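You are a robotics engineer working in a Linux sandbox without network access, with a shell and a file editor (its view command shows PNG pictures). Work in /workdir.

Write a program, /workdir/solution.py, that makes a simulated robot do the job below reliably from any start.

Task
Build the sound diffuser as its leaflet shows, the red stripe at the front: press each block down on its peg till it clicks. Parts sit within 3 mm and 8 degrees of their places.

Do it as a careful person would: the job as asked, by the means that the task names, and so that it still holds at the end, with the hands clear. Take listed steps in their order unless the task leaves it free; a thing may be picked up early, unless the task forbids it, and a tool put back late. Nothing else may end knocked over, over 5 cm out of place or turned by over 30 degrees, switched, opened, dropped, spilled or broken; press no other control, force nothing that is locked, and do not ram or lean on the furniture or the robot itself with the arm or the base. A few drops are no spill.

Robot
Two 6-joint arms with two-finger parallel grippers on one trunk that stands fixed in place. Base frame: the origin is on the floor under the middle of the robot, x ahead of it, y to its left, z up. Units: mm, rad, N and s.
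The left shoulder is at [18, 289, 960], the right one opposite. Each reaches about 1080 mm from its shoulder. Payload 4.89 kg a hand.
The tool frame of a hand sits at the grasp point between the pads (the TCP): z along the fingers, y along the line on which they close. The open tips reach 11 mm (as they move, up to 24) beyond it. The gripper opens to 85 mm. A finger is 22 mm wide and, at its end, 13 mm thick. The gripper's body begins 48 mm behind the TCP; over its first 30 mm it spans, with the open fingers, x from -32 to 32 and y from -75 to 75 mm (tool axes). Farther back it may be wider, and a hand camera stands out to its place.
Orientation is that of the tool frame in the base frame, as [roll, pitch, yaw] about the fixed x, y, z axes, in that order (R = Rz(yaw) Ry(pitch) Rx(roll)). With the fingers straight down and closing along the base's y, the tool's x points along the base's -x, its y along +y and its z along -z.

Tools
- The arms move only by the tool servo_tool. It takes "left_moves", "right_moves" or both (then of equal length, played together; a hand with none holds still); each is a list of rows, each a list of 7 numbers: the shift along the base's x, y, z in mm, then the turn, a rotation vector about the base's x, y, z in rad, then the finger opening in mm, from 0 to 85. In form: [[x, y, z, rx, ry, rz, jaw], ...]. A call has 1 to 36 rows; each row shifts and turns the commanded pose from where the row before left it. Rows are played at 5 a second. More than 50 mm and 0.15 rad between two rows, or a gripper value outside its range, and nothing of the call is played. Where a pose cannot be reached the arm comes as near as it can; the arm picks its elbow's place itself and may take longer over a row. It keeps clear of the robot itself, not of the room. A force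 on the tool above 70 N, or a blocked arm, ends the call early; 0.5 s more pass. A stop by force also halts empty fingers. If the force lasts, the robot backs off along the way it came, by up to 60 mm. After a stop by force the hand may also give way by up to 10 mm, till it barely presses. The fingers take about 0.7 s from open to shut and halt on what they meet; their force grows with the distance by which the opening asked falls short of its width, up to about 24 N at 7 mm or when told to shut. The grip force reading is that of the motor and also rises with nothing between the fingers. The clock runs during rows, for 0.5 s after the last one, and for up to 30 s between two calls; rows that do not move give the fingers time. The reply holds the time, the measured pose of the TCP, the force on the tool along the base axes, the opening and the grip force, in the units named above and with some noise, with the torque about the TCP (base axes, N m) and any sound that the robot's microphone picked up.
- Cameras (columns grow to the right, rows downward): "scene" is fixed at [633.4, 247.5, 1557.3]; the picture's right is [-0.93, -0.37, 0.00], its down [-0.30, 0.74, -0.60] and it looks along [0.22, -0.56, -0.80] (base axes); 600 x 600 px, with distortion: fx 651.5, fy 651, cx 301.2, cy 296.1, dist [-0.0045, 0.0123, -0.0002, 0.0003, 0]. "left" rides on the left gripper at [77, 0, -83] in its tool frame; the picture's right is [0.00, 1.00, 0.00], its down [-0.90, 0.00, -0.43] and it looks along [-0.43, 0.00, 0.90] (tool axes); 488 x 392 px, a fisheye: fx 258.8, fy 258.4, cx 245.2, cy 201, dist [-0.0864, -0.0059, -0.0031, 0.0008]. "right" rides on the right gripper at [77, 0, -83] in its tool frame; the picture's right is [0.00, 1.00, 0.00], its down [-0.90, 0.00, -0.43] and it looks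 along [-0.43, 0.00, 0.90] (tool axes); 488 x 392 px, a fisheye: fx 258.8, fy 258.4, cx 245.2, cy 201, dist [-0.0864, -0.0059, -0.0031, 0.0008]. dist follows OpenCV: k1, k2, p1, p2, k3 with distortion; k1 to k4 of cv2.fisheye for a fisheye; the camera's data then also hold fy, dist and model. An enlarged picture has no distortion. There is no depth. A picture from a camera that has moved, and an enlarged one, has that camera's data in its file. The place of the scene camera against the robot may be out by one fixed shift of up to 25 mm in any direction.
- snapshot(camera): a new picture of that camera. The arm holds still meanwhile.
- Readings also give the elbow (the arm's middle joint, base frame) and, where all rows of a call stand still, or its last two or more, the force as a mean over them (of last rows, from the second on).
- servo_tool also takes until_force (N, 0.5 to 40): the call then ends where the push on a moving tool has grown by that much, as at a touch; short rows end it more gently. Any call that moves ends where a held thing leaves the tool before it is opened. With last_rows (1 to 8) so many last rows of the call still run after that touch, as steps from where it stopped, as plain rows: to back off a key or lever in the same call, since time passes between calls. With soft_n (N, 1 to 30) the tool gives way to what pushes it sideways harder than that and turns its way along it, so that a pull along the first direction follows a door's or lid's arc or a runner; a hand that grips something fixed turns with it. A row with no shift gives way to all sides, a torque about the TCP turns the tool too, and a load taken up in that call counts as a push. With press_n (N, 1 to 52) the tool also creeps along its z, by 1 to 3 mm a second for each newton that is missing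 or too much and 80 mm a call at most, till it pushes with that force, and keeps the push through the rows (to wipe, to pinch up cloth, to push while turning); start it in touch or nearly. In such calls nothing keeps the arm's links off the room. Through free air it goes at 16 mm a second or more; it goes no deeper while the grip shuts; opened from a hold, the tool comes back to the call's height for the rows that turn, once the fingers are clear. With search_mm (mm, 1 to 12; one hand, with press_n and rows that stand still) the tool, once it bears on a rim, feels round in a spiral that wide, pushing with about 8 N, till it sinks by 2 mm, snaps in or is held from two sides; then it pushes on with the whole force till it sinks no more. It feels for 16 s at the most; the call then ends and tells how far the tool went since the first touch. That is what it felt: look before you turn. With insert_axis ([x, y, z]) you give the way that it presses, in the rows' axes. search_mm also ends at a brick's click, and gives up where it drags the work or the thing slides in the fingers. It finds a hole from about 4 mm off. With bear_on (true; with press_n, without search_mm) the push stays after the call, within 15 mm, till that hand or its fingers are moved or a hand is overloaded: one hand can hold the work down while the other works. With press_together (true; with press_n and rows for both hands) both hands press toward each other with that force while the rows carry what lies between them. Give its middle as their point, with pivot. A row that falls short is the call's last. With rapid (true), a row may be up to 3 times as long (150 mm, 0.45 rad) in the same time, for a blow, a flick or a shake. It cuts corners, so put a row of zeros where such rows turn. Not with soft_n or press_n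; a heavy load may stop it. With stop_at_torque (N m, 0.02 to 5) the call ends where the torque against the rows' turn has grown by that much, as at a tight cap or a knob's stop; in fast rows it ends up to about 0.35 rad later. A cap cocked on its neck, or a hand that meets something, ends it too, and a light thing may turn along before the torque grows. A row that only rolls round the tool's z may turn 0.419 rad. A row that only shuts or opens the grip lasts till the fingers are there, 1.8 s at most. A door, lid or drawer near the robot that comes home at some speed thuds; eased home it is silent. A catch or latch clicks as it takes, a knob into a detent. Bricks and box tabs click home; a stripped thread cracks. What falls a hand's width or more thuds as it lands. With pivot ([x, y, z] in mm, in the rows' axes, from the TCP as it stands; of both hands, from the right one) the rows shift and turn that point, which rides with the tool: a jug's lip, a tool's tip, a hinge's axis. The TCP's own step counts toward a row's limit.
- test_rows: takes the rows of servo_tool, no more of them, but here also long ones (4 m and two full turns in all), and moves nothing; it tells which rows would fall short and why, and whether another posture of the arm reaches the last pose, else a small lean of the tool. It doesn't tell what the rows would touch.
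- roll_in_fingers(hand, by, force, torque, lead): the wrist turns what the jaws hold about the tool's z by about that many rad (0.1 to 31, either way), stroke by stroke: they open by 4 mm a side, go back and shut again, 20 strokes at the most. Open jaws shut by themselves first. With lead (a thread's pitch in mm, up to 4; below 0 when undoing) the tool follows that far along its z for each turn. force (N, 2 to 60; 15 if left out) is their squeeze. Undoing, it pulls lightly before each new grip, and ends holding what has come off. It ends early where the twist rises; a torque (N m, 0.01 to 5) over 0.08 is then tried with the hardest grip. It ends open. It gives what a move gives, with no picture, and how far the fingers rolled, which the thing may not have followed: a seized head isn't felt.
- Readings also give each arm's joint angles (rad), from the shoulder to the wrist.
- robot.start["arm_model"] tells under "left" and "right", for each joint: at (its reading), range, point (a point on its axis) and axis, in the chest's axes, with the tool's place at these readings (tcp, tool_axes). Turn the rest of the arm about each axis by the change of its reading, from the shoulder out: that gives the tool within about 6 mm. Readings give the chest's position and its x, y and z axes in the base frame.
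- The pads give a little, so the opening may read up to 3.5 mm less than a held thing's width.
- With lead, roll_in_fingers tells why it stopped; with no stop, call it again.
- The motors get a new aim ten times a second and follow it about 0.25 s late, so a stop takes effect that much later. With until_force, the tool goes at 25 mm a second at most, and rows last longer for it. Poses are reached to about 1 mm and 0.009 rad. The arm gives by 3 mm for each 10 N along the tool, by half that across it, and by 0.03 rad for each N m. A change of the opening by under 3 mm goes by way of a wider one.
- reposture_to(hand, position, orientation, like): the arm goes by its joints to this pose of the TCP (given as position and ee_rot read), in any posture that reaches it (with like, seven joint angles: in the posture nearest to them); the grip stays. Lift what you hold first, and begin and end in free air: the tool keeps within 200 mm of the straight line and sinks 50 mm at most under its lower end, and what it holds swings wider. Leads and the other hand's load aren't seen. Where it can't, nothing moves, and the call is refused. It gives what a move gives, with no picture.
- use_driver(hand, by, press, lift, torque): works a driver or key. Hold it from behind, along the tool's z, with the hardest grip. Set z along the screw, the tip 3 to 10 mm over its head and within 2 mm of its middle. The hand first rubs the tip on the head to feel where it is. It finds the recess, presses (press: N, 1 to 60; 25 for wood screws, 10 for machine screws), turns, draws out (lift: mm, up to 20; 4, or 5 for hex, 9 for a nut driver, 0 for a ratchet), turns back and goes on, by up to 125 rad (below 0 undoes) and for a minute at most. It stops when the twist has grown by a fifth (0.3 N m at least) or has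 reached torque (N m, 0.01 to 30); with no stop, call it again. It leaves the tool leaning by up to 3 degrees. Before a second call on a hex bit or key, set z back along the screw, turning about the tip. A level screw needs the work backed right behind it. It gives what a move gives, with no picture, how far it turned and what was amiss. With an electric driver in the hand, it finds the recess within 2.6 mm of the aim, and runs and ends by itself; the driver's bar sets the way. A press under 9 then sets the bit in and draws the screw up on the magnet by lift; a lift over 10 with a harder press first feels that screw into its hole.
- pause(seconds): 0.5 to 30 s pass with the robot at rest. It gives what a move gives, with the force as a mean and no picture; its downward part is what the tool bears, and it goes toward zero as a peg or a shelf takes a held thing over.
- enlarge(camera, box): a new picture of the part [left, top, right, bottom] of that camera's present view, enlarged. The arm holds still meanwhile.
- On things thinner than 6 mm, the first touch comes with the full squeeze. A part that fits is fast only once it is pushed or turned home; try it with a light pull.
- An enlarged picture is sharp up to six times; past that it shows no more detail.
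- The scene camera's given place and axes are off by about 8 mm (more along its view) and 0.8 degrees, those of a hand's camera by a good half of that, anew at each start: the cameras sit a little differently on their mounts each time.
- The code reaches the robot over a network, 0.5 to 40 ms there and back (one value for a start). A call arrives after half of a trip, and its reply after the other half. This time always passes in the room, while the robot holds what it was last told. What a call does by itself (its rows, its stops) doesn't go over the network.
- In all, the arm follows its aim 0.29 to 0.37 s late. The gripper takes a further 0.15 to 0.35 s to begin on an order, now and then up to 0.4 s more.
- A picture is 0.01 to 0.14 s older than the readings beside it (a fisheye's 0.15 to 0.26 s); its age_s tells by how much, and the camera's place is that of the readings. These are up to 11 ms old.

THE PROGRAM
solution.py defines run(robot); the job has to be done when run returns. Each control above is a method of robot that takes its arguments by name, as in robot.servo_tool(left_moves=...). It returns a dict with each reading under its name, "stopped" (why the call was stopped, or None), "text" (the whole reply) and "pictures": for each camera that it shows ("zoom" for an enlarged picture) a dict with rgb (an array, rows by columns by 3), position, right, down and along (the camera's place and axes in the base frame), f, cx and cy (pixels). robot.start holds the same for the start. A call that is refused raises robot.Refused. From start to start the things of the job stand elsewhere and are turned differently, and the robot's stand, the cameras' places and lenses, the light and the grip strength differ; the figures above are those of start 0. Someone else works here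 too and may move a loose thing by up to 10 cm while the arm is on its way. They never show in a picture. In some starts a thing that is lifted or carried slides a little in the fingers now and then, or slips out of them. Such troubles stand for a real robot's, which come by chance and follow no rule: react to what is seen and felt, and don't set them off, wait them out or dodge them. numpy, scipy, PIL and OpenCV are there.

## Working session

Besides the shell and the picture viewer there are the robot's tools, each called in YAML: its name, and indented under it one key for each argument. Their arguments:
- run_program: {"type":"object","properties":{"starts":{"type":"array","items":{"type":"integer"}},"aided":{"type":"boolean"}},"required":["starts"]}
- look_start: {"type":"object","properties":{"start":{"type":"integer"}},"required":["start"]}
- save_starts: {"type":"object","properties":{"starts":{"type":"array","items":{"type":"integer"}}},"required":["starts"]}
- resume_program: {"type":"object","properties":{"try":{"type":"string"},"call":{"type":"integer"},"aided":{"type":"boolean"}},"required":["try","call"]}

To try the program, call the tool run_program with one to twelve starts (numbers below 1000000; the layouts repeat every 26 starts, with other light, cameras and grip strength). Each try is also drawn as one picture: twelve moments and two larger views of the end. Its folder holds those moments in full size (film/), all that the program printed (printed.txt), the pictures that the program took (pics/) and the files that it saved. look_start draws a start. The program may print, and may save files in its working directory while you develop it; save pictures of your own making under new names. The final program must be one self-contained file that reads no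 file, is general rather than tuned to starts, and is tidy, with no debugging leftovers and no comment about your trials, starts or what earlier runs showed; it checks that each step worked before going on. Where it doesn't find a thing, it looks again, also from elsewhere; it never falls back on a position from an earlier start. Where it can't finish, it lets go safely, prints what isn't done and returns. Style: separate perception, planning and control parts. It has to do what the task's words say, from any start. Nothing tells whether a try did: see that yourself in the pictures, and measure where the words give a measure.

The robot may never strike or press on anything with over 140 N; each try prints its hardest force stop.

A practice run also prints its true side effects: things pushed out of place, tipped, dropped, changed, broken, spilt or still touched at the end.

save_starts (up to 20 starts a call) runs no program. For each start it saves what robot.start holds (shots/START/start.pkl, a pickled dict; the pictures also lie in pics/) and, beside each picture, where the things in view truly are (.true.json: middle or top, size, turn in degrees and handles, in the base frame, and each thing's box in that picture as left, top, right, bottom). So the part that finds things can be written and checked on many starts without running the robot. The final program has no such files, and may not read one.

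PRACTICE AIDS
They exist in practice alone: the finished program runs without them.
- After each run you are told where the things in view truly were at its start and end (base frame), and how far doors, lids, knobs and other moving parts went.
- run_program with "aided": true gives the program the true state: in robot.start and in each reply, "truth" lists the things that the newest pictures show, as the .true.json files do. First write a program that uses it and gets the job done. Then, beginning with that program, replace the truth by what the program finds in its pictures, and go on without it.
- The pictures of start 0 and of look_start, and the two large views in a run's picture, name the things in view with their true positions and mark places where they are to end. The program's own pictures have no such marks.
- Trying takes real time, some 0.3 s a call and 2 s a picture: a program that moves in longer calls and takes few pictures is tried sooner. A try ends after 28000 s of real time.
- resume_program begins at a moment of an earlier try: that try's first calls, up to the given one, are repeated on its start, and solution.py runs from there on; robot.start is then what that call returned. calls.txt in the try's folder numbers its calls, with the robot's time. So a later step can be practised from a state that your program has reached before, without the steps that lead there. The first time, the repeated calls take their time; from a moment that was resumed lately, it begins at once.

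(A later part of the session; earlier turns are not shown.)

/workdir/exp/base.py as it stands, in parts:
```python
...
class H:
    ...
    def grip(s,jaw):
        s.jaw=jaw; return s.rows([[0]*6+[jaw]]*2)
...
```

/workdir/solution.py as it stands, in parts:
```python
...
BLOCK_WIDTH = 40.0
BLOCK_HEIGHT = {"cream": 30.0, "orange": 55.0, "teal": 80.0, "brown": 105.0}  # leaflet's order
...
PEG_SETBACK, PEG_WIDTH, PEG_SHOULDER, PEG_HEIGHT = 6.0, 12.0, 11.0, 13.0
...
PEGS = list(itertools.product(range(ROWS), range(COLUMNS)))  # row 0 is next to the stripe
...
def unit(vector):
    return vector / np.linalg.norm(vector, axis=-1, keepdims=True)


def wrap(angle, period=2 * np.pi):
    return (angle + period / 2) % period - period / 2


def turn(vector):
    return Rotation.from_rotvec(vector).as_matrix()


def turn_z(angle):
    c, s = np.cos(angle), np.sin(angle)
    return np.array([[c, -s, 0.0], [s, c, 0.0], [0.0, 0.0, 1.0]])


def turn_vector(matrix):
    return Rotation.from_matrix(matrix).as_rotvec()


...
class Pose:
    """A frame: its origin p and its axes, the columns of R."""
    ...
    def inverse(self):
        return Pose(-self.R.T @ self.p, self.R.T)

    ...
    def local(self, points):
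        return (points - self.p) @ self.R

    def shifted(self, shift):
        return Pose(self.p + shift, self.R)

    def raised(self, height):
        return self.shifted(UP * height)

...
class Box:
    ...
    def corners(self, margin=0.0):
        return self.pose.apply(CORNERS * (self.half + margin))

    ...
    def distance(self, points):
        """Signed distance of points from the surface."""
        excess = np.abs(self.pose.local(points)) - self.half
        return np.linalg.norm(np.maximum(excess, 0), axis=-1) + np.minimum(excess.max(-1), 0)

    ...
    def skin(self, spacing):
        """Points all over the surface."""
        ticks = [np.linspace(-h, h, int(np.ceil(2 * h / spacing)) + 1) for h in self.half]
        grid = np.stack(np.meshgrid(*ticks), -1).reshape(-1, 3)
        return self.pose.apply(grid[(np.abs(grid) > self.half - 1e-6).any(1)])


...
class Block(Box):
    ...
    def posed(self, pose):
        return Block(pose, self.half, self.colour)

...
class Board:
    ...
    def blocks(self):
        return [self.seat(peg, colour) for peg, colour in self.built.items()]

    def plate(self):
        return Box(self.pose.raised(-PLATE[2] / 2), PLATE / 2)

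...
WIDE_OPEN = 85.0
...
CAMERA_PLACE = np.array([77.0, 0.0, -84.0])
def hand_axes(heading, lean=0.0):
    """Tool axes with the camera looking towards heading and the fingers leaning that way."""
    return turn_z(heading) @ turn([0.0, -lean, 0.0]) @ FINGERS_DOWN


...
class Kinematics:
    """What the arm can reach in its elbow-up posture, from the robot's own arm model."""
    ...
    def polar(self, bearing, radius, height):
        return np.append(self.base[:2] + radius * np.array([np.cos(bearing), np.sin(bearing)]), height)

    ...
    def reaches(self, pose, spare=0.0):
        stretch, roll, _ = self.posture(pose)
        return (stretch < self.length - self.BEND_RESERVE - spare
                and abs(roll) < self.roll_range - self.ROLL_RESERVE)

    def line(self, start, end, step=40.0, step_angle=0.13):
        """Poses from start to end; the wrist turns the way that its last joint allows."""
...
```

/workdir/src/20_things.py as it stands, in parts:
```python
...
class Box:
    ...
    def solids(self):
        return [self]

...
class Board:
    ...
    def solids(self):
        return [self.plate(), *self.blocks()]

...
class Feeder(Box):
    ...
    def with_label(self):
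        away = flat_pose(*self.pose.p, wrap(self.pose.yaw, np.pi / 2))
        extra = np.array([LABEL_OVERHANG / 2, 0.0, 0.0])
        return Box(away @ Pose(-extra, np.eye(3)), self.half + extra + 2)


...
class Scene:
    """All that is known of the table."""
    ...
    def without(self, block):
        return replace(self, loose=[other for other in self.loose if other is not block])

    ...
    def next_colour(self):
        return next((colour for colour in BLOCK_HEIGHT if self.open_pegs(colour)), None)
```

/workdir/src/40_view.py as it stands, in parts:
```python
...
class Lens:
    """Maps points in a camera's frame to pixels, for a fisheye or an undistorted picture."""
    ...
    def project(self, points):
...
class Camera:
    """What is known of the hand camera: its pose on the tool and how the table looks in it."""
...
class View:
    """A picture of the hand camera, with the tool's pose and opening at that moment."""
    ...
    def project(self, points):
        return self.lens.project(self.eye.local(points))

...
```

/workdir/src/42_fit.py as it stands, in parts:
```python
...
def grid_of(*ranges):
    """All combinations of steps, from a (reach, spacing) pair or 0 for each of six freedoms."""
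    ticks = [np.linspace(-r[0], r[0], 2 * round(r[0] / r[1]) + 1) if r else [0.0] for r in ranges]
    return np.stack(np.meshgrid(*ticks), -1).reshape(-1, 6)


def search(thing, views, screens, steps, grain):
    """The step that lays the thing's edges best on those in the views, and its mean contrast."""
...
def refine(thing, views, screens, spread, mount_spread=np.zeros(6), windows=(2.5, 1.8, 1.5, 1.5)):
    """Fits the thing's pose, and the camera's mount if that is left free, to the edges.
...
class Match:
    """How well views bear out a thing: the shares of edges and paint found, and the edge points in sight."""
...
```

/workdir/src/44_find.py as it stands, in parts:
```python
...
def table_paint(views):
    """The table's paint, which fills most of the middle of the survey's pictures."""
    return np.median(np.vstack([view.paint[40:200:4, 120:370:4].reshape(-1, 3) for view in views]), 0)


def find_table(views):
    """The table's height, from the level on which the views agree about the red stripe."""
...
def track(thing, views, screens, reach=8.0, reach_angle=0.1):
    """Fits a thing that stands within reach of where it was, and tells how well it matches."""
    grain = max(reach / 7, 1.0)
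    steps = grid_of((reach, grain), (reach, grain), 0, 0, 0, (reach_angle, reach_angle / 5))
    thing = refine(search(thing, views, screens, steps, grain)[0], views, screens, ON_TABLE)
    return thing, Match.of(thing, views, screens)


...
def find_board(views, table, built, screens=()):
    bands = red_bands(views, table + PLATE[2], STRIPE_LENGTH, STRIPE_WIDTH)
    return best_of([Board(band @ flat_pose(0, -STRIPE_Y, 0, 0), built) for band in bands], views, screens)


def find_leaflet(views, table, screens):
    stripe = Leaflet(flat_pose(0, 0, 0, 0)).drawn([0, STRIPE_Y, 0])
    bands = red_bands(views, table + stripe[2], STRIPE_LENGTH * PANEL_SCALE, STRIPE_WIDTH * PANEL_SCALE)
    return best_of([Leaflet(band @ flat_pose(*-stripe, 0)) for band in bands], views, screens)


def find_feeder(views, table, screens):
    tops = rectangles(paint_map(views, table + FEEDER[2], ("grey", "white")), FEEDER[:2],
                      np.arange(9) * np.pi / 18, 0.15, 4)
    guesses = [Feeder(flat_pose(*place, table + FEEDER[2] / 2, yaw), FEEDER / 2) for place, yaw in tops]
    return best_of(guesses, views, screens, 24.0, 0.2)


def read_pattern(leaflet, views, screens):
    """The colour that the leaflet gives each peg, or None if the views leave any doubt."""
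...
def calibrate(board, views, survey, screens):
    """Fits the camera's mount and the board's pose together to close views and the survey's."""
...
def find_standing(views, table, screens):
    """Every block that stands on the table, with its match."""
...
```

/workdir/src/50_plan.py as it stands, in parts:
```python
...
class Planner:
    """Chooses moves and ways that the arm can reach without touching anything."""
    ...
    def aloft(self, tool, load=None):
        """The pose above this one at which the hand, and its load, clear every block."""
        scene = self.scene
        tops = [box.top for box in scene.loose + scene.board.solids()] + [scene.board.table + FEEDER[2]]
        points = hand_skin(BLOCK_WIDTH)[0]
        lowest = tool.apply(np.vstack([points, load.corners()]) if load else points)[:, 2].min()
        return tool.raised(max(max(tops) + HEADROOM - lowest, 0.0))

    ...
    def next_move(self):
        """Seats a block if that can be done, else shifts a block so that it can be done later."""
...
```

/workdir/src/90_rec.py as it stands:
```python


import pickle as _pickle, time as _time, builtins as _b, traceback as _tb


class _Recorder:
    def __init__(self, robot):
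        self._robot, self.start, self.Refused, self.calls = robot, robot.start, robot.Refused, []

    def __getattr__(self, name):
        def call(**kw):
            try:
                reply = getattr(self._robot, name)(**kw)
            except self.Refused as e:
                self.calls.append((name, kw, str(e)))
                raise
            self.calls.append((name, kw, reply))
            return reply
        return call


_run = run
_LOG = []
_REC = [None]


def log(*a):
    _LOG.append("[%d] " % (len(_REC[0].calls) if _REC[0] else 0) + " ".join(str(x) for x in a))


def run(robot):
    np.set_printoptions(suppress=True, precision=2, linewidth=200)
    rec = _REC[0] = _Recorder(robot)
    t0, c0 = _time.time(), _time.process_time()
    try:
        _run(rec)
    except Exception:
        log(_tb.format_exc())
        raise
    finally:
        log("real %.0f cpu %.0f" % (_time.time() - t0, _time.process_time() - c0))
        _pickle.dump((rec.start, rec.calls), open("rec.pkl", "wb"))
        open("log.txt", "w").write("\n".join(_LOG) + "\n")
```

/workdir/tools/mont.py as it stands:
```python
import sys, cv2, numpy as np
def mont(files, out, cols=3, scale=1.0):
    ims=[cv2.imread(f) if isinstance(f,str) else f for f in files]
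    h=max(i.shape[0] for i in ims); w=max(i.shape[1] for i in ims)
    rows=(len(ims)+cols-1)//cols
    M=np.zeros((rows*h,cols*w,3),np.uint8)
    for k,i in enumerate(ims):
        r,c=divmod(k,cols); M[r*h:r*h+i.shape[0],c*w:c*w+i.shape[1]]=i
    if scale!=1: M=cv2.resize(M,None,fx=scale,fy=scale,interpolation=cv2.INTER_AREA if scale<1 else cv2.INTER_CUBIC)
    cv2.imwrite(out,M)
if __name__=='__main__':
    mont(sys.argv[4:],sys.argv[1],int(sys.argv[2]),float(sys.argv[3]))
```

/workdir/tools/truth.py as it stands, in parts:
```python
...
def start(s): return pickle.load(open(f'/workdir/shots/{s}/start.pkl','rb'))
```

```bash
cd /workdir && cat > src/60_arm.py <<'E'
# ======================================================================================
# Control
# ======================================================================================

class Trouble(Exception):
    """A step did not work."""


class Arm:
    """One arm with its gripper, its senses and its camera."""
    MOST_ROWS, SETTLING_ROWS = 36, 2

    def __init__(self, robot, side):
        self.robot, self.side = robot, side
        self.kinematics = Kinematics(robot.start["arm_model"][side], np.array(robot.start["chest position"]))
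        self.reading = robot.start
        self.jaw = min(self.opening, WIDE_OPEN)
        self.aim = self.pose
        self.sounds = []
        picture = robot.start["pictures"][side]
        axes = np.column_stack([picture[key] for key in ("right", "down", "along")])
        self.lens = Lens(picture)
        self.camera = Camera(Pose(CAMERA_PLACE, Rotation.from_matrix(self.pose.R.T @ axes).as_matrix()))

    @property
    def pose(self):
        angles = self.reading[self.side + "_ee_rot"]
        return Pose(np.array(self.reading[self.side + "_position"], float),
                    Rotation.from_euler("xyz", angles).as_matrix())

    @property
    def opening(self):
        return self.reading[self.side + "_opening"]

    @property
    def force(self):
        return np.array(self.reading.get(self.side + "_mean force", self.reading[self.side + "_force"]))

    def look(self, at=None):
        """A view of the hand camera: the whole picture, or enlarged around some points."""
        if at is None:
            picture = self.robot.snapshot(camera=self.side)["pictures"][self.side]
        else:
            pixels = self.lens.project((self.pose @ self.camera.mount).local(at))
            half = np.clip(np.ptp(pixels, axis=0).max() / 2, 40, 150)
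            middle = np.clip((pixels.min(0) + pixels.max(0)) / 2, half, self.lens.size - half)
            box = [int(edge) for edge in (*(middle - half), *(middle + half))]
            picture = self.robot.enlarge(camera=self.side, box=box)["pictures"]["zoom"]
        return View(picture, self.camera, self.pose, self.opening)

    def play(self, rows, **options):
        """Plays rows; true if nothing stopped them."""
        for first in range(0, len(rows), self.MOST_ROWS):
            moves = [[float(value) for value in row] for row in rows[first:first + self.MOST_ROWS]]
            self.reading = self.robot.servo_tool(**{self.side + "_moves": moves}, **options)
            if self.reading.get("heard"):
                self.sounds.append(str(self.reading["heard"]))
                log("heard", self.reading["heard"])
            if self.reading["stopped"]:
                log("stopped", self.reading["stopped"][:110], self.force)
                self.aim = self.pose
                return False
        return True

    def follow(self, poses, step=40.0, settle=True, **options):
        """Moves through the poses in straight lines; true if it got to the last one."""
        rows = []
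        for goal in poses:
            for pose in self.kinematics.line(self.aim, goal, step):
                rows.append([*(pose.p - self.aim.p), *turn_vector(pose.R @ self.aim.R.T), self.jaw])
                self.aim = pose
        rows = [row for row in rows if any(np.abs(row[:6]) > 1e-6)]
        if settle:
            rows += [[0.0] * 6 + [self.jaw]] * self.SETTLING_ROWS
        return self.play(rows, **options)

    def rise(self, height, step=40.0, **options):
        return self.follow([self.aim.raised(height)], step, **options)

    def home_in(self, goal, tries=4):
        """Takes up what the servo leaves of the way to a pose nearby."""
        for _ in range(tries):
            pose = self.pose
            shift, rotation = goal.p - pose.p, turn_vector(goal.R @ pose.R.T)
            log("   home", shift, rotation * 1e3)
            if np.linalg.norm(shift[:2]) < 0.35 and abs(shift[2]) < 1.0 and np.linalg.norm(rotation) < 0.005:
                break
            self.follow([Pose(self.aim.p + shift, turn(rotation) @ self.aim.R)])

    def set_jaw(self, opening):
        self.jaw = opening
        self.play([[0.0] * 6 + [opening]] * 3)


E
cat > src/70_build.py <<'E'
LEFT_HAND_AWAY = Pose(np.array([430.0, 400.0, 1080.0]), hand_axes(0.0))
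SURVEY_HEIGHT = 1000.0
SURVEY = [(bearing, 720, 0.0, 0.0) for bearing in (-0.1, 0.21, 0.52)]  # bearing, radius, turn, lean
SURVEY += [(bearing, 870, 0.0, 0.35) for bearing in (0.52, 0.21, -0.1)]
CALIBRATION = [(0.0, 0.6, 330), (1.2, 0.0, 280), (0.0, 0.0, 280), (-1.2, 0.0, 280)]  # turn, lean, distance
GUARD_FORCE, PRESS_FORCE = 8.0, 13.0
MOST_MOVES = 40


class Builder:
    """Does the job step by step, and checks each step."""

    def __init__(self, robot):
        self.robot, self.arm = robot, Arm(robot, "right")
        self.kinematics = self.arm.kinematics
        self.scene = self.planner = None
        self.load = None

    def survey(self, stations):
        views = []
        for bearing, radius, turned, lean in stations:
            pose = Pose(self.kinematics.polar(bearing, radius, SURVEY_HEIGHT), hand_axes(bearing + turned, lean))
            self.go(pose)
            views.append(self.arm.look())
        return views

    def go(self, pose):
        way = self.planner.way(self.arm.aim, pose, self.arm.jaw, self.load) if self.planner else [pose]
        if way is None:
            raise Trouble("no free way for the arm")
        if not self.arm.follow(way):
            raise Trouble("stopped on the way")

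    def look_at(self, points, turned, lean, distance):
        """An enlarged view of the points from this side and distance."""
        middle = points.mean(0)
        bearing = self.kinematics.bearing(middle)
        axes = hand_axes(bearing + turned, lean)
        pose = Pose(middle - axes @ (unit(np.array([-0.22, 0.0, 1.0])) * distance + CAMERA_PLACE), axes)
        while not self.kinematics.reaches(pose):
            pose = pose.shifted(-10 * turn_z(bearing)[:, 0])
        self.go(pose)
        return self.arm.look(points)

    def get_ready(self):
        Arm(self.robot, "left").follow([LEFT_HAND_AWAY], settle=False)
        views = self.survey(SURVEY)
        self.arm.camera.table_paint = table_paint(views)
        board = find_board(views, find_table(views), {})
        close = [self.look_at(board.plate().corners(12), *station) for station in CALIBRATION]
        board = calibrate(board, close, views, [])
        log("board", board.pose.p, np.degrees(board.pose.yaw), self.arm.camera.mount.p, Match.of(board, close, []))
        scene = Scene(board)
        scene.loose = choose_blocks(find_standing(views, board.table, scene.solids()), scene, views)
        leaflet = find_leaflet(views, board.table, scene.solids())
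        feeder = find_feeder(views, board.table, scene.solids())
        scene.pattern = read_pattern(leaflet, views, scene.solids())
        scene.fixtures = leaflet.solids() + ([feeder.with_label()] if feeder else [])
        footprints = [box.corners()[:, :2] for box in scene.loose + [board.plate()] + ([feeder] if feeder else [])]
        scene.tabletop = cv2.convexHull(np.vstack(footprints).astype(np.float32))
        self.scene, self.planner = scene, Planner(self.kinematics, scene)
        log("found", len(scene.loose), feeder and feeder.pose.p, leaflet.pose.p, scene.pattern and "pattern")

    def take_stock(self):
        scene = self.scene
        self.arm.jaw = WIDE_OPEN
        views = self.survey(SURVEY)
        scene.board = find_board(views, scene.board.table, scene.board.built) or scene.board
        scene.loose = []
        scene.loose = choose_blocks(find_standing(views, scene.board.table, scene.solids()), scene, views)
        log("stock", len(scene.loose), len(scene.board.built), scene.board.pose.p)

    def take(self, move):
        arm, scene = self.arm, self.scene
        arm.jaw = move.opening
        self.go(self.planner.aloft(move.start @ move.grip))
        view = arm.look()
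        block, match = track(move.block.posed(move.start), [view], scene.without(move.block).solids())
        log("take", block.colour, block.pose.p, block.pose.p - move.start.p, match, "lean %.2f" % np.arctan2(move.grip.R[0, 2], -move.grip.R[2, 2]), move.opening, move.peg)
        if match.edges < 0.55 or match.paint < 0.5:
            raise Trouble("the block is not where it was")
        tool = block.pose @ move.grip
        arm.home_in(Pose(np.append(tool.p[:2], arm.pose.p[2]), tool.R), 1)
        if not arm.rise(tool.p[2] - arm.pose.p[2], 5.0, until_force=GUARD_FORCE):
            raise Trouble("met something on the way down to a block")
        arm.home_in(tool, 1)
        arm.set_jaw(0.0)
        if abs(arm.opening - BLOCK_WIDTH) > 4:
            raise Trouble("the fingers did not close on a block")
        scene.loose = scene.without(move.block).loose
        view = arm.look()
        held, match = track(block, [view], scene.solids(), 4.0, 0.1)
        self.load = held.posed(arm.pose.inverse() @ held.pose)
        log("  gripped", arm.opening, (move.grip @ self.load.pose).p, turn_vector((move.grip @ self.load.pose).R) * 1e3, match)

    def measure(self, view, reach):
        scene, tool = self.scene, self.arm.pose
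        held, match = track_held(self.load.posed(tool @ self.load.pose), view)
        load = held.posed(tool.inverse() @ held.pose)
        change = self.load.pose.inverse() @ load.pose
        self.load = load
        board, seen = track(scene.board, [view], [held, *scene.loose], reach, reach / 100)
        log("  held", change.p, turn_vector(change.R) * 1e3, match, "board", board.pose.p - scene.board.pose.p, "%.1f" % (wrap(board.pose.yaw - scene.board.pose.yaw) * 1e3), seen)
        if match.edges < 0.5 or seen.edges < 0.5:
            raise Trouble("the block or the board is not as expected")
        scene.board = board

    def seat(self, move):
        arm, scene = self.arm, self.scene
        on_board = scene.board.pose.inverse() @ move.goal

        def seated():
            return scene.board.pose @ on_board @ self.load.pose.inverse()

        self.go(self.planner.aloft(seated(), self.load))
        self.measure(arm.look(), 8.0)
        beside = [BLOCK_HEIGHT[colour] for peg, colour in scene.board.built.items()
                  if np.abs(np.subtract(peg, move.peg)).max() == 1]
        rim = max([PEG_HEIGHT] + beside)
        if not arm.follow([Pose(np.append(seated().p[:2], arm.aim.p[2]), seated().R), seated().raised(rim + 8)], 10.0):
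            raise Trouble("met something over the board")
        self.measure(arm.look(), 3.0)
        self.measure(arm.look(self.load.posed(arm.pose @ self.load.pose).corners(45)), 3.0)
        arm.home_in(seated().raised(rim + 4))
        arm.sounds.clear()
        stages = [(rim - 4, 1.2), (PEG_HEIGHT + 3, 5.0), (-6.0, 1.2)] if rim > PEG_HEIGHT + 7 else [(-6.0, 1.2)]
        for height, step in stages:
            free = arm.rise(seated().p[2] + height - arm.pose.p[2], step, settle=False, until_force=PRESS_FORCE)
            log("  down", height, free, arm.pose.p - seated().p, turn_vector(arm.pose.R @ seated().R.T) * 1e3, arm.force)
            if not free:
                break
        if not any("snap" in sound for sound in arm.sounds):
            raise Trouble("no click")
        scene.board.built[move.peg] = self.load.colour
        self.let_go()

    def let_go(self):
        self.arm.set_jaw(RELEASE_OPENING)
        self.load = None
        self.arm.rise(25.0, 8.0, settle=False)

    def set_down(self, move):
        arm = self.arm
        tool = move.goal @ self.load.pose.inverse()
        self.go(self.planner.aloft(tool, self.load))
        arm.follow([tool.raised(6.0)], 5.0, until_force=GUARD_FORCE)
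        arm.rise(-10.0, 1.2, settle=False, until_force=3.0)
        self.scene.loose.append(self.load.posed(move.goal))
        self.let_go()

    def build(self):
        self.get_ready()
        for _ in range(MOST_MOVES):
            if not self.scene.next_colour():
                break
            move = self.planner.next_move()
            if move is None:
                print("no move")
                break
            try:
                self.take(move)
                self.seat(move) if move.peg else self.set_down(move)
            except Trouble as trouble:
                print(len(self.scene.board.built), trouble)
                log("TROUBLE", trouble)
                if self.load:
                    self.arm.look()
                    break
                self.take_stock()
        print("built", len(self.scene.board.built))


def run(robot):
    Builder(robot).build()
E
cat >> src/44_find.py <<'E'
def overlap(box, others, depth=3.0):
    return any((other.distance(box.skin(10)) < -depth).any() for other in others)


def choose_blocks(candidates, scene, views):
    """The candidates that the views bear out, best first, none inside another."""
    chosen = []
    for block, match in sorted(candidates, key=lambda c: -c[1].edges * c[1].paint):
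        if match.edges > 0.5 and match.paint > 0.4 and not overlap(block, chosen + scene.solids()):
            chosen.append(block)
    sure = []
    for block in chosen:
        block, match = track(block, views, [b for b in chosen if b is not block] + scene.solids(), 3.0, 0.05)
        have = sum(b.colour == block.colour for b in sure + scene.board.blocks())
        log("   ", block.colour, block.pose.p, match)
        if match.edges > 0.66 and match.paint > 0.55 and have * len(BLOCK_HEIGHT) < len(PEGS):
            sure.append(block)
    return sure


def track_held(block, view):
    """Fits the block in the hand, which may have slid or turned between the pads."""
    steps = grid_of((6, 1), 0, (6, 1), 0, (0.08, 0.016), 0)
    block = search(block, [view], [], steps, 1.0)[0]
    block = refine(block, [view], [], np.array([2.0, 0.5, 2.0, 0.004, 0.03, 0.004]))
    return block, Match.of(block, [view], [])


E
cat > tools/build.sh <<'E'
#!/bin/bash
cd /workdir; cat src/[1-8]*.py src/90_rec.py > solution.py; python3 -m pyflakes solution.py 2>/dev/null | head; python3 -c "import ast;ast.parse(open('solution.py').read())"; wc -l solution.py
E
chmod +x tools/build.sh; tools/build.sh
```

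```text
1335 solution.py
```

run_program:
  starts: [0,2,7,14]
  aided: true

```text
start 0: the program ran to its end; ended at 152 s after 63 calls; force stops 0; side effects: none; picture: runs/014_start0/film.png
truly, at the start (base frame, mm): grey diffuser board middle [812.0, -240.0, 756.0], turned -163.0 degrees; cream diffuser block middle [747.0, -90.0, 755.0], turned -51.0 degrees; cream diffuser block middle [777.0, -407.0, 755.0], turned -101.0 degrees; cream diffuser block middle [733.0, -2.0, 755.0], turned -5.0 degrees; orange diffuser block middle [703.0, -415.0, 767.0], turned 136.0 degrees; orange diffuser block middle [843.0, -90.0, 767.0], turned -102.0 degrees; orange diffuser block middle [830.0, -478.0, 767.0], turned -83.0 degrees; teal diffuser block middle [854.0, -26.0, 780.0], turned -81.0 degrees; teal diffuser block middle [841.0, -385.0, 780.0], turned -84.0 degrees; teal diffuser block middle [931.0, -90.0, 780.0], turned -86.0 degrees; brown diffuser block middle [959.0, -485.0, 792.0], turned -73.0 degrees; brown diffuser block middle [934.0, -20.0, 792.0], turned -99.0 degrees; brown diffuser block middle [892.0, -450.0, 792.0], turned -83.0 degrees; address label middle [792.0, 125.0, 815.0], turned -90.0 degrees; label feeder middle [836.0, 125.0, 777.0], turned -90.0 degrees; teal mailer right inner wall middle [803.0, 261.0, 741.0], turned to 0.0 degrees (shut 90.0, open 0.0)
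truly, at the end (base frame, mm): grey diffuser board middle [813.0, -241.0, 756.0], turned -163.0 degrees; cream diffuser block middle [796.0, -253.0, 773.0], turned -73.0 degrees; cream diffuser block middle [861.0, -190.0, 773.0], turned -72.0 degrees; cream diffuser block middle [777.0, -106.0, 755.0], turned -31.0 degrees; orange diffuser block middle [703.0, -415.0, 767.0], turned 136.0 degrees; orange diffuser block middle [843.0, -90.0, 767.0], turned -102.0 degrees; orange diffuser block middle [830.0, -478.0, 767.0], turned -83.0 degrees; teal diffuser block middle [854.0, -26.0, 780.0], turned -81.0 degrees; teal diffuser block middle [841.0, -385.0, 780.0], turned -84.0 degrees; teal diffuser block middle [931.0, -90.0, 780.0], turned -86.0 degrees; brown diffuser block middle [959.0, -485.0, 792.0], turned -73.0 degrees; brown diffuser block middle [934.0, -20.0, 792.0], turned -99.0 degrees; brown diffuser block middle [892.0, -450.0, 792.0], turned -83.0 degrees; diffuser leaflet middle [1115.0, -179.0, 873.0], turned -96.0 degrees; address label middle [792.0, 125.0, 815.0], turned -90.0 degrees; label feeder middle [836.0, 125.0, 777.0], turned -90.0 degrees
truly, parts that move: teal mailer right inner wall turns from 90 (shut) to 0 (open) degrees: 0 at the start, 0 to 0 on the way, 0 at the end; teal mailer front wall turns from 90 (shut) to 0 (open) degrees: 0 at the start, 0 to 0 on the way, 0 at the end; teal mailer right front ear turns from 90 (shut) to 0 (open) degrees: -0 at the start, -0 to -0 on the way, -0 at the end
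2 stopped on the way
built 2

start 2: the program ran to its end; ended at 161 s after 72 calls; force stops 0; side effects: tile cream is still touched; picture: runs/014_start2/film.png
truly, at the start (base frame, mm): grey diffuser board middle [736.0, -362.0, 756.0], turned -11.0 degrees; cream diffuser block middle [709.0, -195.0, 755.0], turned 17.0 degrees; cream diffuser block middle [638.0, -566.0, 755.0], turned -93.0 degrees; cream diffuser block middle [686.0, -88.0, 755.0], turned -112.0 degrees; orange diffuser block middle [703.0, -510.0, 767.0], turned -94.0 degrees; orange diffuser block middle [822.0, -199.0, 767.0], turned -52.0 degrees; orange diffuser block middle [765.0, -545.0, 767.0], turned 89.0 degrees; teal diffuser block middle [754.0, -124.0, 780.0], turned -95.0 degrees; teal diffuser block middle [891.0, -443.0, 780.0], turned 166.0 degrees; teal diffuser block middle [900.0, -182.0, 780.0], turned -108.0 degrees; brown diffuser block middle [857.0, -584.0, 792.0], turned -101.0 degrees; brown diffuser block middle [846.0, -77.0, 792.0], turned -100.0 degrees; brown diffuser block middle [881.0, -514.0, 792.0], turned -101.0 degrees; address label middle [742.0, 25.0, 815.0], turned -90.0 degrees; label feeder middle [786.0, 25.0, 777.0], turned -90.0 degrees; teal mailer right inner wall middle [753.0, 161.0, 741.0], turned to 0.0 degrees (shut 90.0, open 0.0)
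truly, at the end (base frame, mm): grey diffuser board middle [736.0, -361.0, 756.0], turned -11.0 degrees; cream diffuser block middle [670.0, -384.0, 773.0], turned -11.0 degrees; cream diffuser block middle [758.0, -359.0, 773.0], turned -101.0 degrees; cream diffuser block middle [725.0, -311.0, 783.0], turned -99.0 degrees; orange diffuser block middle [703.0, -510.0, 767.0], turned -94.0 degrees; orange diffuser block middle [822.0, -199.0, 767.0], turned -52.0 degrees; orange diffuser block middle [765.0, -545.0, 767.0], turned 89.0 degrees; teal diffuser block middle [754.0, -124.0, 780.0], turned -95.0 degrees; teal diffuser block middle [891.0, -443.0, 780.0], turned 166.0 degrees; teal diffuser block middle [900.0, -182.0, 780.0], turned -108.0 degrees; brown diffuser block middle [857.0, -584.0, 792.0], turned -101.0 degrees; brown diffuser block middle [846.0, -77.0, 792.0], turned -100.0 degrees; brown diffuser block middle [881.0, -514.0, 792.0], turned -101.0 degrees; address label middle [742.0, 25.0, 815.0], turned -90.0 degrees; label feeder middle [786.0, 25.0, 777.0], turned -90.0 degrees; diffuser leaflet middle [1091.0, -304.0, 873.0], turned -104.0 degrees
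truly, parts that move: teal mailer right inner wall turns from 90 (shut) to 0 (open) degrees: 0 at the start, 0 to 0 on the way, 0 at the end; teal mailer front wall turns from 90 (shut) to 0 (open) degrees: 0 at the start, 0 to 0 on the way, 0 at the end; teal mailer left front ear turns from 90 (shut) to 0 (open) degrees: -0 at the start, -0 to -0 on the way, -0 at the end; teal mailer right front ear turns from 90 (shut) to 0 (open) degrees: -0 at the start, -0 to -0 on the way, -0 at the end
2 no click
built 2

start 7: the program ran to its end; ended at 138 s after 60 calls; force stops 0; side effects: tile cream is still touched; picture: runs/014_start7/film.png
truly, at the start (base frame, mm): grey diffuser board middle [946.0, -318.0, 756.0], turned 176.0 degrees; cream diffuser block middle [728.0, -246.0, 755.0], turned -67.0 degrees; cream diffuser block middle [729.0, -505.0, 755.0], turned -95.0 degrees; cream diffuser block middle [698.0, -142.0, 755.0], turned -124.0 degrees; orange diffuser block middle [784.0, -410.0, 767.0], turned -113.0 degrees; orange diffuser block middle [806.0, -162.0, 767.0], turned -96.0 degrees; orange diffuser block middle [810.0, -523.0, 767.0], turned 136.0 degrees; teal diffuser block middle [839.0, -80.0, 780.0], turned -87.0 degrees; teal diffuser block middle [708.0, -341.0, 780.0], turned -117.0 degrees; teal diffuser block middle [929.0, -185.0, 780.0], turned -118.0 degrees; brown diffuser block middle [1003.0, -520.0, 792.0], turned -113.0 degrees; brown diffuser block middle [929.0, -41.0, 792.0], turned -114.0 degrees; brown diffuser block middle [910.0, -477.0, 792.0], turned -174.0 degrees; address label middle [792.0, 75.0, 815.0], turned -90.0 degrees; label feeder middle [836.0, 75.0, 777.0], turned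 -90.0 degrees; teal mailer right inner wall middle [803.0, 211.0, 741.0], turned to 0.0 degrees (shut 90.0, open 0.0)
truly, at the end (base frame, mm): grey diffuser board middle [946.0, -318.0, 756.0], turned 176.0 degrees; cream diffuser block middle [728.0, -246.0, 755.0], turned -67.0 degrees; cream diffuser block middle [926.0, -323.0, 773.0], turned -94.0 degrees; cream diffuser block middle [964.0, -365.0, 783.0], turned 178.0 degrees; orange diffuser block middle [784.0, -410.0, 767.0], turned -113.0 degrees; orange diffuser block middle [806.0, -162.0, 767.0], turned -96.0 degrees; orange diffuser block middle [810.0, -523.0, 767.0], turned 136.0 degrees; teal diffuser block middle [839.0, -80.0, 780.0], turned -87.0 degrees; teal diffuser block middle [708.0, -341.0, 780.0], turned -117.0 degrees; teal diffuser block middle [929.0, -185.0, 780.0], turned -118.0 degrees; brown diffuser block middle [1003.0, -520.0, 792.0], turned -113.0 degrees; brown diffuser block middle [929.0, -41.0, 792.0], turned -114.0 degrees; brown diffuser block middle [910.0, -477.0, 792.0], turned -174.0 degrees; diffuser leaflet middle [1187.0, -345.0, 873.0], turned -82.0 degrees; teal mailer front wall middle [718.0, 400.0, 741.0], turned to 0.0 degrees (shut 90.0, open 0.0)
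truly, parts that move: teal mailer right inner wall turns from 90 (shut) to 0 (open) degrees: 0 at the start, 0 to 0 on the way, 0 at the end; teal mailer front wall turns from 90 (shut) to 0 (open) degrees: 0 at the start, 0 to 0 on the way, 0 at the end
1 no click
built 1

start 14: the program ran to its end; ended at 188 s after 77 calls; force stops 0; side effects: tile cream is still touched; picture: runs/014_start14/film.png
truly, at the start (base frame, mm): grey diffuser board middle [822.0, -319.0, 756.0], turned 176.0 degrees; cream diffuser block middle [685.0, -189.0, 755.0], turned -80.0 degrees; cream diffuser block middle [632.0, -459.0, 755.0], turned -92.0 degrees; cream diffuser block middle [752.0, -120.0, 755.0], turned -119.0 degrees; orange diffuser block middle [730.0, -489.0, 767.0], turned -77.0 degrees; orange diffuser block middle [677.0, -310.0, 767.0], turned -76.0 degrees; orange diffuser block middle [886.0, -520.0, 767.0], turned -170.0 degrees; teal diffuser block middle [818.0, -108.0, 780.0], turned -95.0 degrees; teal diffuser block middle [808.0, -511.0, 780.0], turned -129.0 degrees; teal diffuser block middle [848.0, -191.0, 780.0], turned -81.0 degrees; brown diffuser block middle [862.0, -591.0, 792.0], turned -67.0 degrees; brown diffuser block middle [891.0, -115.0, 792.0], turned -21.0 degrees; brown diffuser block middle [911.0, -460.0, 792.0], turned -89.0 degrees; address label middle [742.0, 25.0, 815.0], turned -90.0 degrees; label feeder middle [786.0, 25.0, 777.0], turned -90.0 degrees; teal mailer right inner wall middle [753.0, 161.0, 741.0], turned to 0.0 degrees (shut 90.0, open 0.0)
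truly, at the end (base frame, mm): grey diffuser board middle [822.0, -319.0, 756.0], turned 176.0 degrees; cream diffuser block middle [801.0, -324.0, 773.0], turned -93.0 degrees; cream diffuser block middle [839.0, -367.0, 784.0], turned -94.0 degrees; cream diffuser block middle [752.0, -120.0, 755.0], turned -119.0 degrees; orange diffuser block middle [730.0, -489.0, 767.0], turned -77.0 degrees; orange diffuser block middle [677.0, -310.0, 767.0], turned -76.0 degrees; orange diffuser block middle [886.0, -520.0, 767.0], turned -170.0 degrees; teal diffuser block middle [818.0, -108.0, 780.0], turned -95.0 degrees; teal diffuser block middle [808.0, -511.0, 780.0], turned -129.0 degrees; teal diffuser block middle [848.0, -191.0, 780.0], turned -81.0 degrees; brown diffuser block middle [862.0, -591.0, 792.0], turned -67.0 degrees; brown diffuser block middle [891.0, -115.0, 792.0], turned -21.0 degrees; brown diffuser block middle [911.0, -460.0, 792.0], turned -89.0 degrees; diffuser leaflet middle [1118.0, -258.0, 873.0], turned -100.0 degrees; label feeder middle [786.0, 25.0, 777.0], turned -90.0 degrees; address label middle [742.0, 25.0, 815.0], turned -90.0 degrees
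truly, parts that move: teal mailer right inner wall turns from 90 (shut) to 0 (open) degrees: 0 at the start, 0 to 0 on the way, 0 at the end; teal mailer front wall turns from 90 (shut) to 0 (open) degrees: 0 at the start, 0 to 0 on the way, 0 at the end; teal mailer left front ear turns from 90 (shut) to 0 (open) degrees: -0 at the start, -0 to -0 on the way, -0 at the end; teal mailer right front ear turns from 90 (shut) to 0 (open) degrees: -0 at the start, -0 to -0 on the way, -0 at the end
0 the fingers did not close on a block
1 no click
built 1
```

```bash
cd /workdir && grep -v "^\[[0-9]*\]     [a-z]* \[" runs/014_start0/log.txt | cut -c1-200; for s in 2 7 14; do echo; tail -17 runs/014_start$s/log.txt | cut -c1-200; done
```

```text
[21] board [ 811.83 -240.61  758.68] -162.9621699071528 [ 77.54  -6.3  -78.86] Match(edges=np.float64(0.836455747295926), paint=np.float64(0.9476861125441548), sight=1714)
[21] found 12 [833.82 125.34 778.18] [1004.75 -295.29  740.68] pattern
[23] take cream [ 775.82 -407.51  755.68] [-0.54 -0.04  0.  ] Match(edges=np.float64(0.9464603674719058), paint=np.float64(0.9990649938322756), sight=59) lean 0.00 58.0 (0, 0)
[23]    home [-0.38  1.89  0.  ] [ 0.77  1.89 13.04]
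[25]    home [ 0.42 -1.71  0.31] [-0.05  2.04 -4.96]
[28]   gripped 40.4 [ 2.34 -0.04  0.02] [  1.62  -3.99 -13.4 ] Match(edges=np.float64(0.8123695918556415), paint=np.float64(0.9991402228648337), sight=33)
[30]   held [-1.02 -0.43 -2.42] [-0.36 64.17  0.77] Match(edges=np.float64(0.9329311808447043), paint=np.float64(0.9986709583224314), sight=35) board [-0.39 -0.74  0.  ] -2.6 Match(edges=np.float64(0.
[32]   held [-0.16 -0.15  0.13] [-0.4   1.76  0.56] Match(edges=np.float64(0.8601870580815844), paint=np.float64(0.9989467367729714), sight=35) board [ 0.1  -0.28  0.  ] 3.1 Match(edges=np.float64(0.8
[33]   held [-0.02 -0.02  0.4 ] [-0.05  2.14  0.27] Match(edges=np.float64(0.9239679235734399), paint=np.float64(0.9991856019093481), sight=35) board [0.22 0.18 0.  ] 0.1 Match(edges=np.float64(0.8508
[33]    home [ 1.33  0.25 -4.45] [ 1.78 -5.81  2.19]
[34]    home [ 0.13 -0.15  0.65] [-1.78  1.45  2.11]
[35] heard snap
[35] stopped stopped in row 19 (right hand): the force on the tool changed by as much as was asked; the commanded pose now  [1.  1.  1.2]
[35]   down -6.0 False [-0.53  0.05  1.25] [ 1.78 -1.45 -2.11] [1.  1.  1.2]
[39] take cream [746.42 -91.35 755.68] [ 0.58 -0.77  0.  ] Match(edges=np.float64(0.9610583284627752), paint=np.float64(0.986477131783685), sight=59) lean 0.00 58.0 (1, 2)
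[39]    home [1.22 0.45 0.  ] [-0.04  2.56 14.  ]
[41]    home [-0.18 -1.35  0.01] [-0.06  2.56 -3.  ]
[44]   gripped 39.9 [ 1.71 -0.55 -0.08] [-1.62 -4.99 11.65] Match(edges=np.float64(0.886160297244422), paint=np.float64(0.9972703708998156), sight=34)
[46]   held [-0.1   0.14  1.23] [ 0.1  45.52 -0.29] Match(edges=np.float64(0.8814159923317758), paint=np.float64(0.9967510776115327), sight=33) board [-0.28 -0.2   0.  ] -2.7 Match(edges=np.float64(0.
[48]   held [-0.   -0.01 -0.19] [  0.34 -24.46  -0.39] Match(edges=np.float64(0.9696969696969697), paint=np.float64(0.9961681328345231), sight=33) board [ 0.15 -0.09  0.  ] 0.8 Match(edges=np.float64(
[49]   held [ 0.05  0.12 -0.39] [  0.17 -48.49  -0.21] Match(edges=np.float64(1.0), paint=np.float64(0.9985250184456886), sight=34) board [0.11 0.54 0.  ] 3.5 Match(edges=np.float64(0.8819067806133631
[49]    home [ 1.77  0.42 -1.72] [-21.43  69.18   1.15]
[50]    home [ 0.37 -0.08 -0.62] [5.63 3.15 0.95]
[51]    home [ 0.27  0.02 -0.42] [-2.88 -0.42  1.25]
[52] heard snap
[52] stopped stopped in row 20 (right hand): the force on the tool changed by as much as was asked; the commanded pose now  [-2.3  1.6  0. ]
[52]   down -6.0 False [ 0.63 -0.42  0.72] [ 4.6  -5.33  0.76] [-2.3  1.6  0. ]
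[56] take cream [733.57  -3.2  755.68] [ 1.33 -0.04  0.  ] Match(edges=np.float64(0.9830508474576272), paint=np.float64(0.9934637730547466), sight=59) lean 0.00 58.0 (2, 1)
[56]    home [1.97 1.8  0.  ] [ 4.51 -6.    8.47]
[58]    home [-1.33 -1.7   0.31] [ 2.12  1.43 -0.54]
[61]   gripped 39.9 [ 0.56 -1.02 -0.19] [ 1.58 -2.01 14.4 ] Match(edges=np.float64(0.9791582178287939), paint=np.float64(0.9966775149306587), sight=34)
[62] heard thud
[62] stopped stopped in row 14 (right hand): the held thing left the tool; the commanded pose is now the measured one [-1.4  1.4  0.9]
[62] TROUBLE stopped on the way
[63] real 222 cpu 51

[54] stopped stopped in row 20 (right hand): the force on the tool changed by as much as was asked; the commanded pose now  [ 0.1 -1.   0.9]
[54]   down -6.0 False [-0.28 -0.03  0.88] [ 2.48  8.1  -3.98] [ 0.1 -1.   0.9]
[58] take cream [685.29 -87.72 755.86] [-0.42  0.14  0.  ] Match(edges=np.float64(0.9407784650849421), paint=np.float64(0.9938348318651933), sight=59) lean 0.80 58.0 (2, 1)
[58]    home [0.32 0.01 0.  ] [ 0.11  1.03 -2.62]
[59]    home [-1.18  0.01  0.31] [ 0.11  1.03 -2.62]
[62]   gripped 40.0 [ 0.05 -1.25  0.09] [ -1.15   2.99 -26.67] Match(edges=np.float64(1.0), paint=np.float64(0.9454023687630496), sight=28)
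[64]   held [-0.84  0.08  0.03] [-0.35 21.87 -0.01] Match(edges=np.float64(0.6296296296296297), paint=np.float64(0.9890225231053457), sight=27) board [-1.6   0.78  0.  ] 2.8 Match(edges=np.float64(0.8
[66]   held [ 0.47 -0.    0.06] [0.07 0.75 0.02] Match(edges=np.float64(0.9581983690815312), paint=np.float64(0.9958217736894543), sight=28) board [-0.13 -0.58  0.  ] -4.4 Match(edges=np.float64(0.833
[67]   held [-1.29  0.17  0.13] [ -0.18 -11.94  -0.03] Match(edges=np.float64(0.8273598326991002), paint=np.float64(0.995092713665394), sight=27) board [0.63 0.13 0.  ] 2.5 Match(edges=np.float64(0.86
[67]    home [ 1.82 -1.44 -3.22] [ 3.4  20.02 -0.8 ]
[68]    home [0.12 0.16 0.08] [-2.96 -2.24  0.3 ]
[69]   down 26.0 True [-0.22  0.04 26.12] [ 2.96  2.24 -0.3 ] [ 0.6 -0.3 -0.7]
[70]   down 16.0 True [-0.02 -0.26 15.72] [ 2.96  2.24 -0.3 ] [ 0.4  0.1 -0.4]
[71] stopped stopped in row 13 (right hand): the force on the tool changed by as much as was asked; the commanded pose now  [-1.1 -0.6  1.4]
[71]   down -6.0 False [-1.12 -0.26 10.22] [1.6  2.47 0.25] [-1.1 -0.6  1.4]
[71] TROUBLE no click
[72] real 244 cpu 52

[42] take cream [ 697.86 -143.3   756.05] [ 0.16 -0.76  0.  ] Match(edges=np.float64(0.9763487879849845), paint=np.float64(0.9917126889254263), sight=59) lean 0.20 58.0 (2, 1)
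[42]    home [ 0.49 -1.69  0.  ] [-9.41  2.18 -6.79]
[44]    home [-0.01  0.81 -0.46] [ 2.27  5.09 -6.95]
[47]   gripped 40.5 [ 0.42 -1.01 -0.73] [ -5.37  -8.08 -30.58] Match(edges=np.float64(0.876726503840045), paint=np.float64(0.9985700304348774), sight=34)
[49]   held [-2.37 -0.1  -8.22] [-0.41 83.92  0.37] Match(edges=np.float64(0.9385471170617116), paint=np.float64(0.9983598709432174), sight=37) board [-0.15 -0.31  0.  ] -3.7 Match(edges=np.float64(0.
[51]   held [ 1.18 -0.18 -0.72] [-0.65 -2.95  0.51] Match(edges=np.float64(0.918918918918919), paint=np.float64(0.9990091125838175), sight=37) board [-0.23  0.19  0.  ] 0.1 Match(edges=np.float64(0.90
[52]   held [-0.06  0.03  0.33] [-0.6  -0.21  0.32] Match(edges=np.float64(0.918918918918919), paint=np.float64(0.9989364948398658), sight=37) board [0.37 0.4  0.  ] 0.9 Match(edges=np.float64(0.90175
[52]    home [ 0.44  0.8  -3.51] [1.57 9.17 1.28]
[53]    home [-0.36  0.1  -0.81] [-3.46  3.36  1.92]
[54]    home [-0.36  0.    0.59] [ 4.04 -1.93  2.08]
[55]    home [-0.36  0.    0.49] [ 4.04 -1.93  2.08]
[57]   down 26.0 True [ 0.76 -0.2  25.11] [ 3.48 -3.35  7.08] [ 0.9  0.7 -0.7]
[58]   down 16.0 True [ 0.46 -0.3  16.21] [ 3.48 -3.35  7.08] [ 0.9 -0.6 -0.5]
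[59] stopped stopped in row 11 (right hand): the force on the tool changed by as much as was asked; the commanded pose now  [-1.2 -0.5  0.8]
[59]   down -6.0 False [-0.84  0.2  12.11] [ 1.62 -1.28  6.54] [-1.2 -0.5  0.8]
[59] TROUBLE no click
[60] real 204 cpu 47

[59] take cream [ 631.19 -459.89  756.18] [-0.74 -0.38  0.  ] Match(edges=np.float64(0.894427330166333), paint=np.float64(0.9954244871226181), sight=59) lean 0.00 58.0 (2, 1)
[59]    home [ 0.49 -1.29  0.  ] [-3.11 12.13 21.7 ]
[61]    home [-1.31  1.01  0.82] [ 0.14 -9.01  2.72]
[64]   gripped 40.2 [-0.27 -0.64 -0.58] [ 1.58  3.01 -8.12] Match(edges=np.float64(0.8817184274306609), paint=np.float64(0.9931973650749872), sight=35)
[66]   held [-0.98 -0.11  2.3 ] [ 0.31 29.99 -0.13] Match(edges=np.float64(0.8823529411764706), paint=np.float64(0.9896112816834309), sight=34) board [0.17 0.27 0.  ] -1.4 Match(edges=np.float64(0.874
[68]   held [ 0.8  -0.01 -1.67] [ 0.06 16.44 -0.06] Match(edges=np.float64(0.984669044585455), paint=np.float64(0.9952681647479673), sight=35) board [-0.15  0.16  0.  ] 2.7 Match(edges=np.float64(0.92
[69]   held [ 0.14  0.04 -0.08] [ 0.09  2.01 -0.11] Match(edges=np.float64(0.9905788876719417), paint=np.float64(0.996374776772402), sight=35) board [0.33 0.39 0.  ] 1.8 Match(edges=np.float64(0.86607
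[69]    home [-1.64  1.27 -1.43] [-8.53 -6.86 13.56]
[70]    home [ 0.26 -0.23  0.07] [ 4.1  -0.67 -5.85]
[71]    home [ 0.26 -0.13  0.07] [ 5.03 -1.75  3.2 ]
[72]    home [-0.44  0.77  0.37] [-7.99  1.07  2.53]
[74]   down 26.0 True [-0.36 -0.17 25.43] [-4.04  1.67  5.85] [0.1 0.4 0.2]
[75]   down 16.0 True [ 0.24  0.23 16.23] [-4.04  1.67  5.85] [-0.5 -0.3 -1.2]
[76] stopped stopped in row 12 (right hand): the force on the tool changed by as much as was asked; the commanded pose now  [-0.6  0.3 -0.2]
[76]   down -6.0 False [-0.36  0.43 11.03] [-6.03  1.79  5.75] [-0.6  0.3 -0.2]
[76] TROUBLE no click
[77] real 292 cpu 77
```

```bash
cd /workdir && cat > /tmp/a.py <<'E'
exec(open('tools/dev.py').read())
ims=[]
for d,C in (('runs/014_start0',(44,46,48,49)),('runs/014_start7',(47,49,51,52)),('runs/014_start2',(62,64,66,67))):
    s,calls,cam,V=load(d)
    for v in V:
        if v.call in C:
            im=v.rgb[...,::-1].astype('uint8')
            if v.lens.fisheye is not None: im=im[130:390,114:374]
            ims.append(cv2.resize(im,(380,380),interpolation=cv2.INTER_CUBIC))
mont(ims,'view/a.png',4)
E
python3 /tmp/a.py
```

```text
(no output)
```

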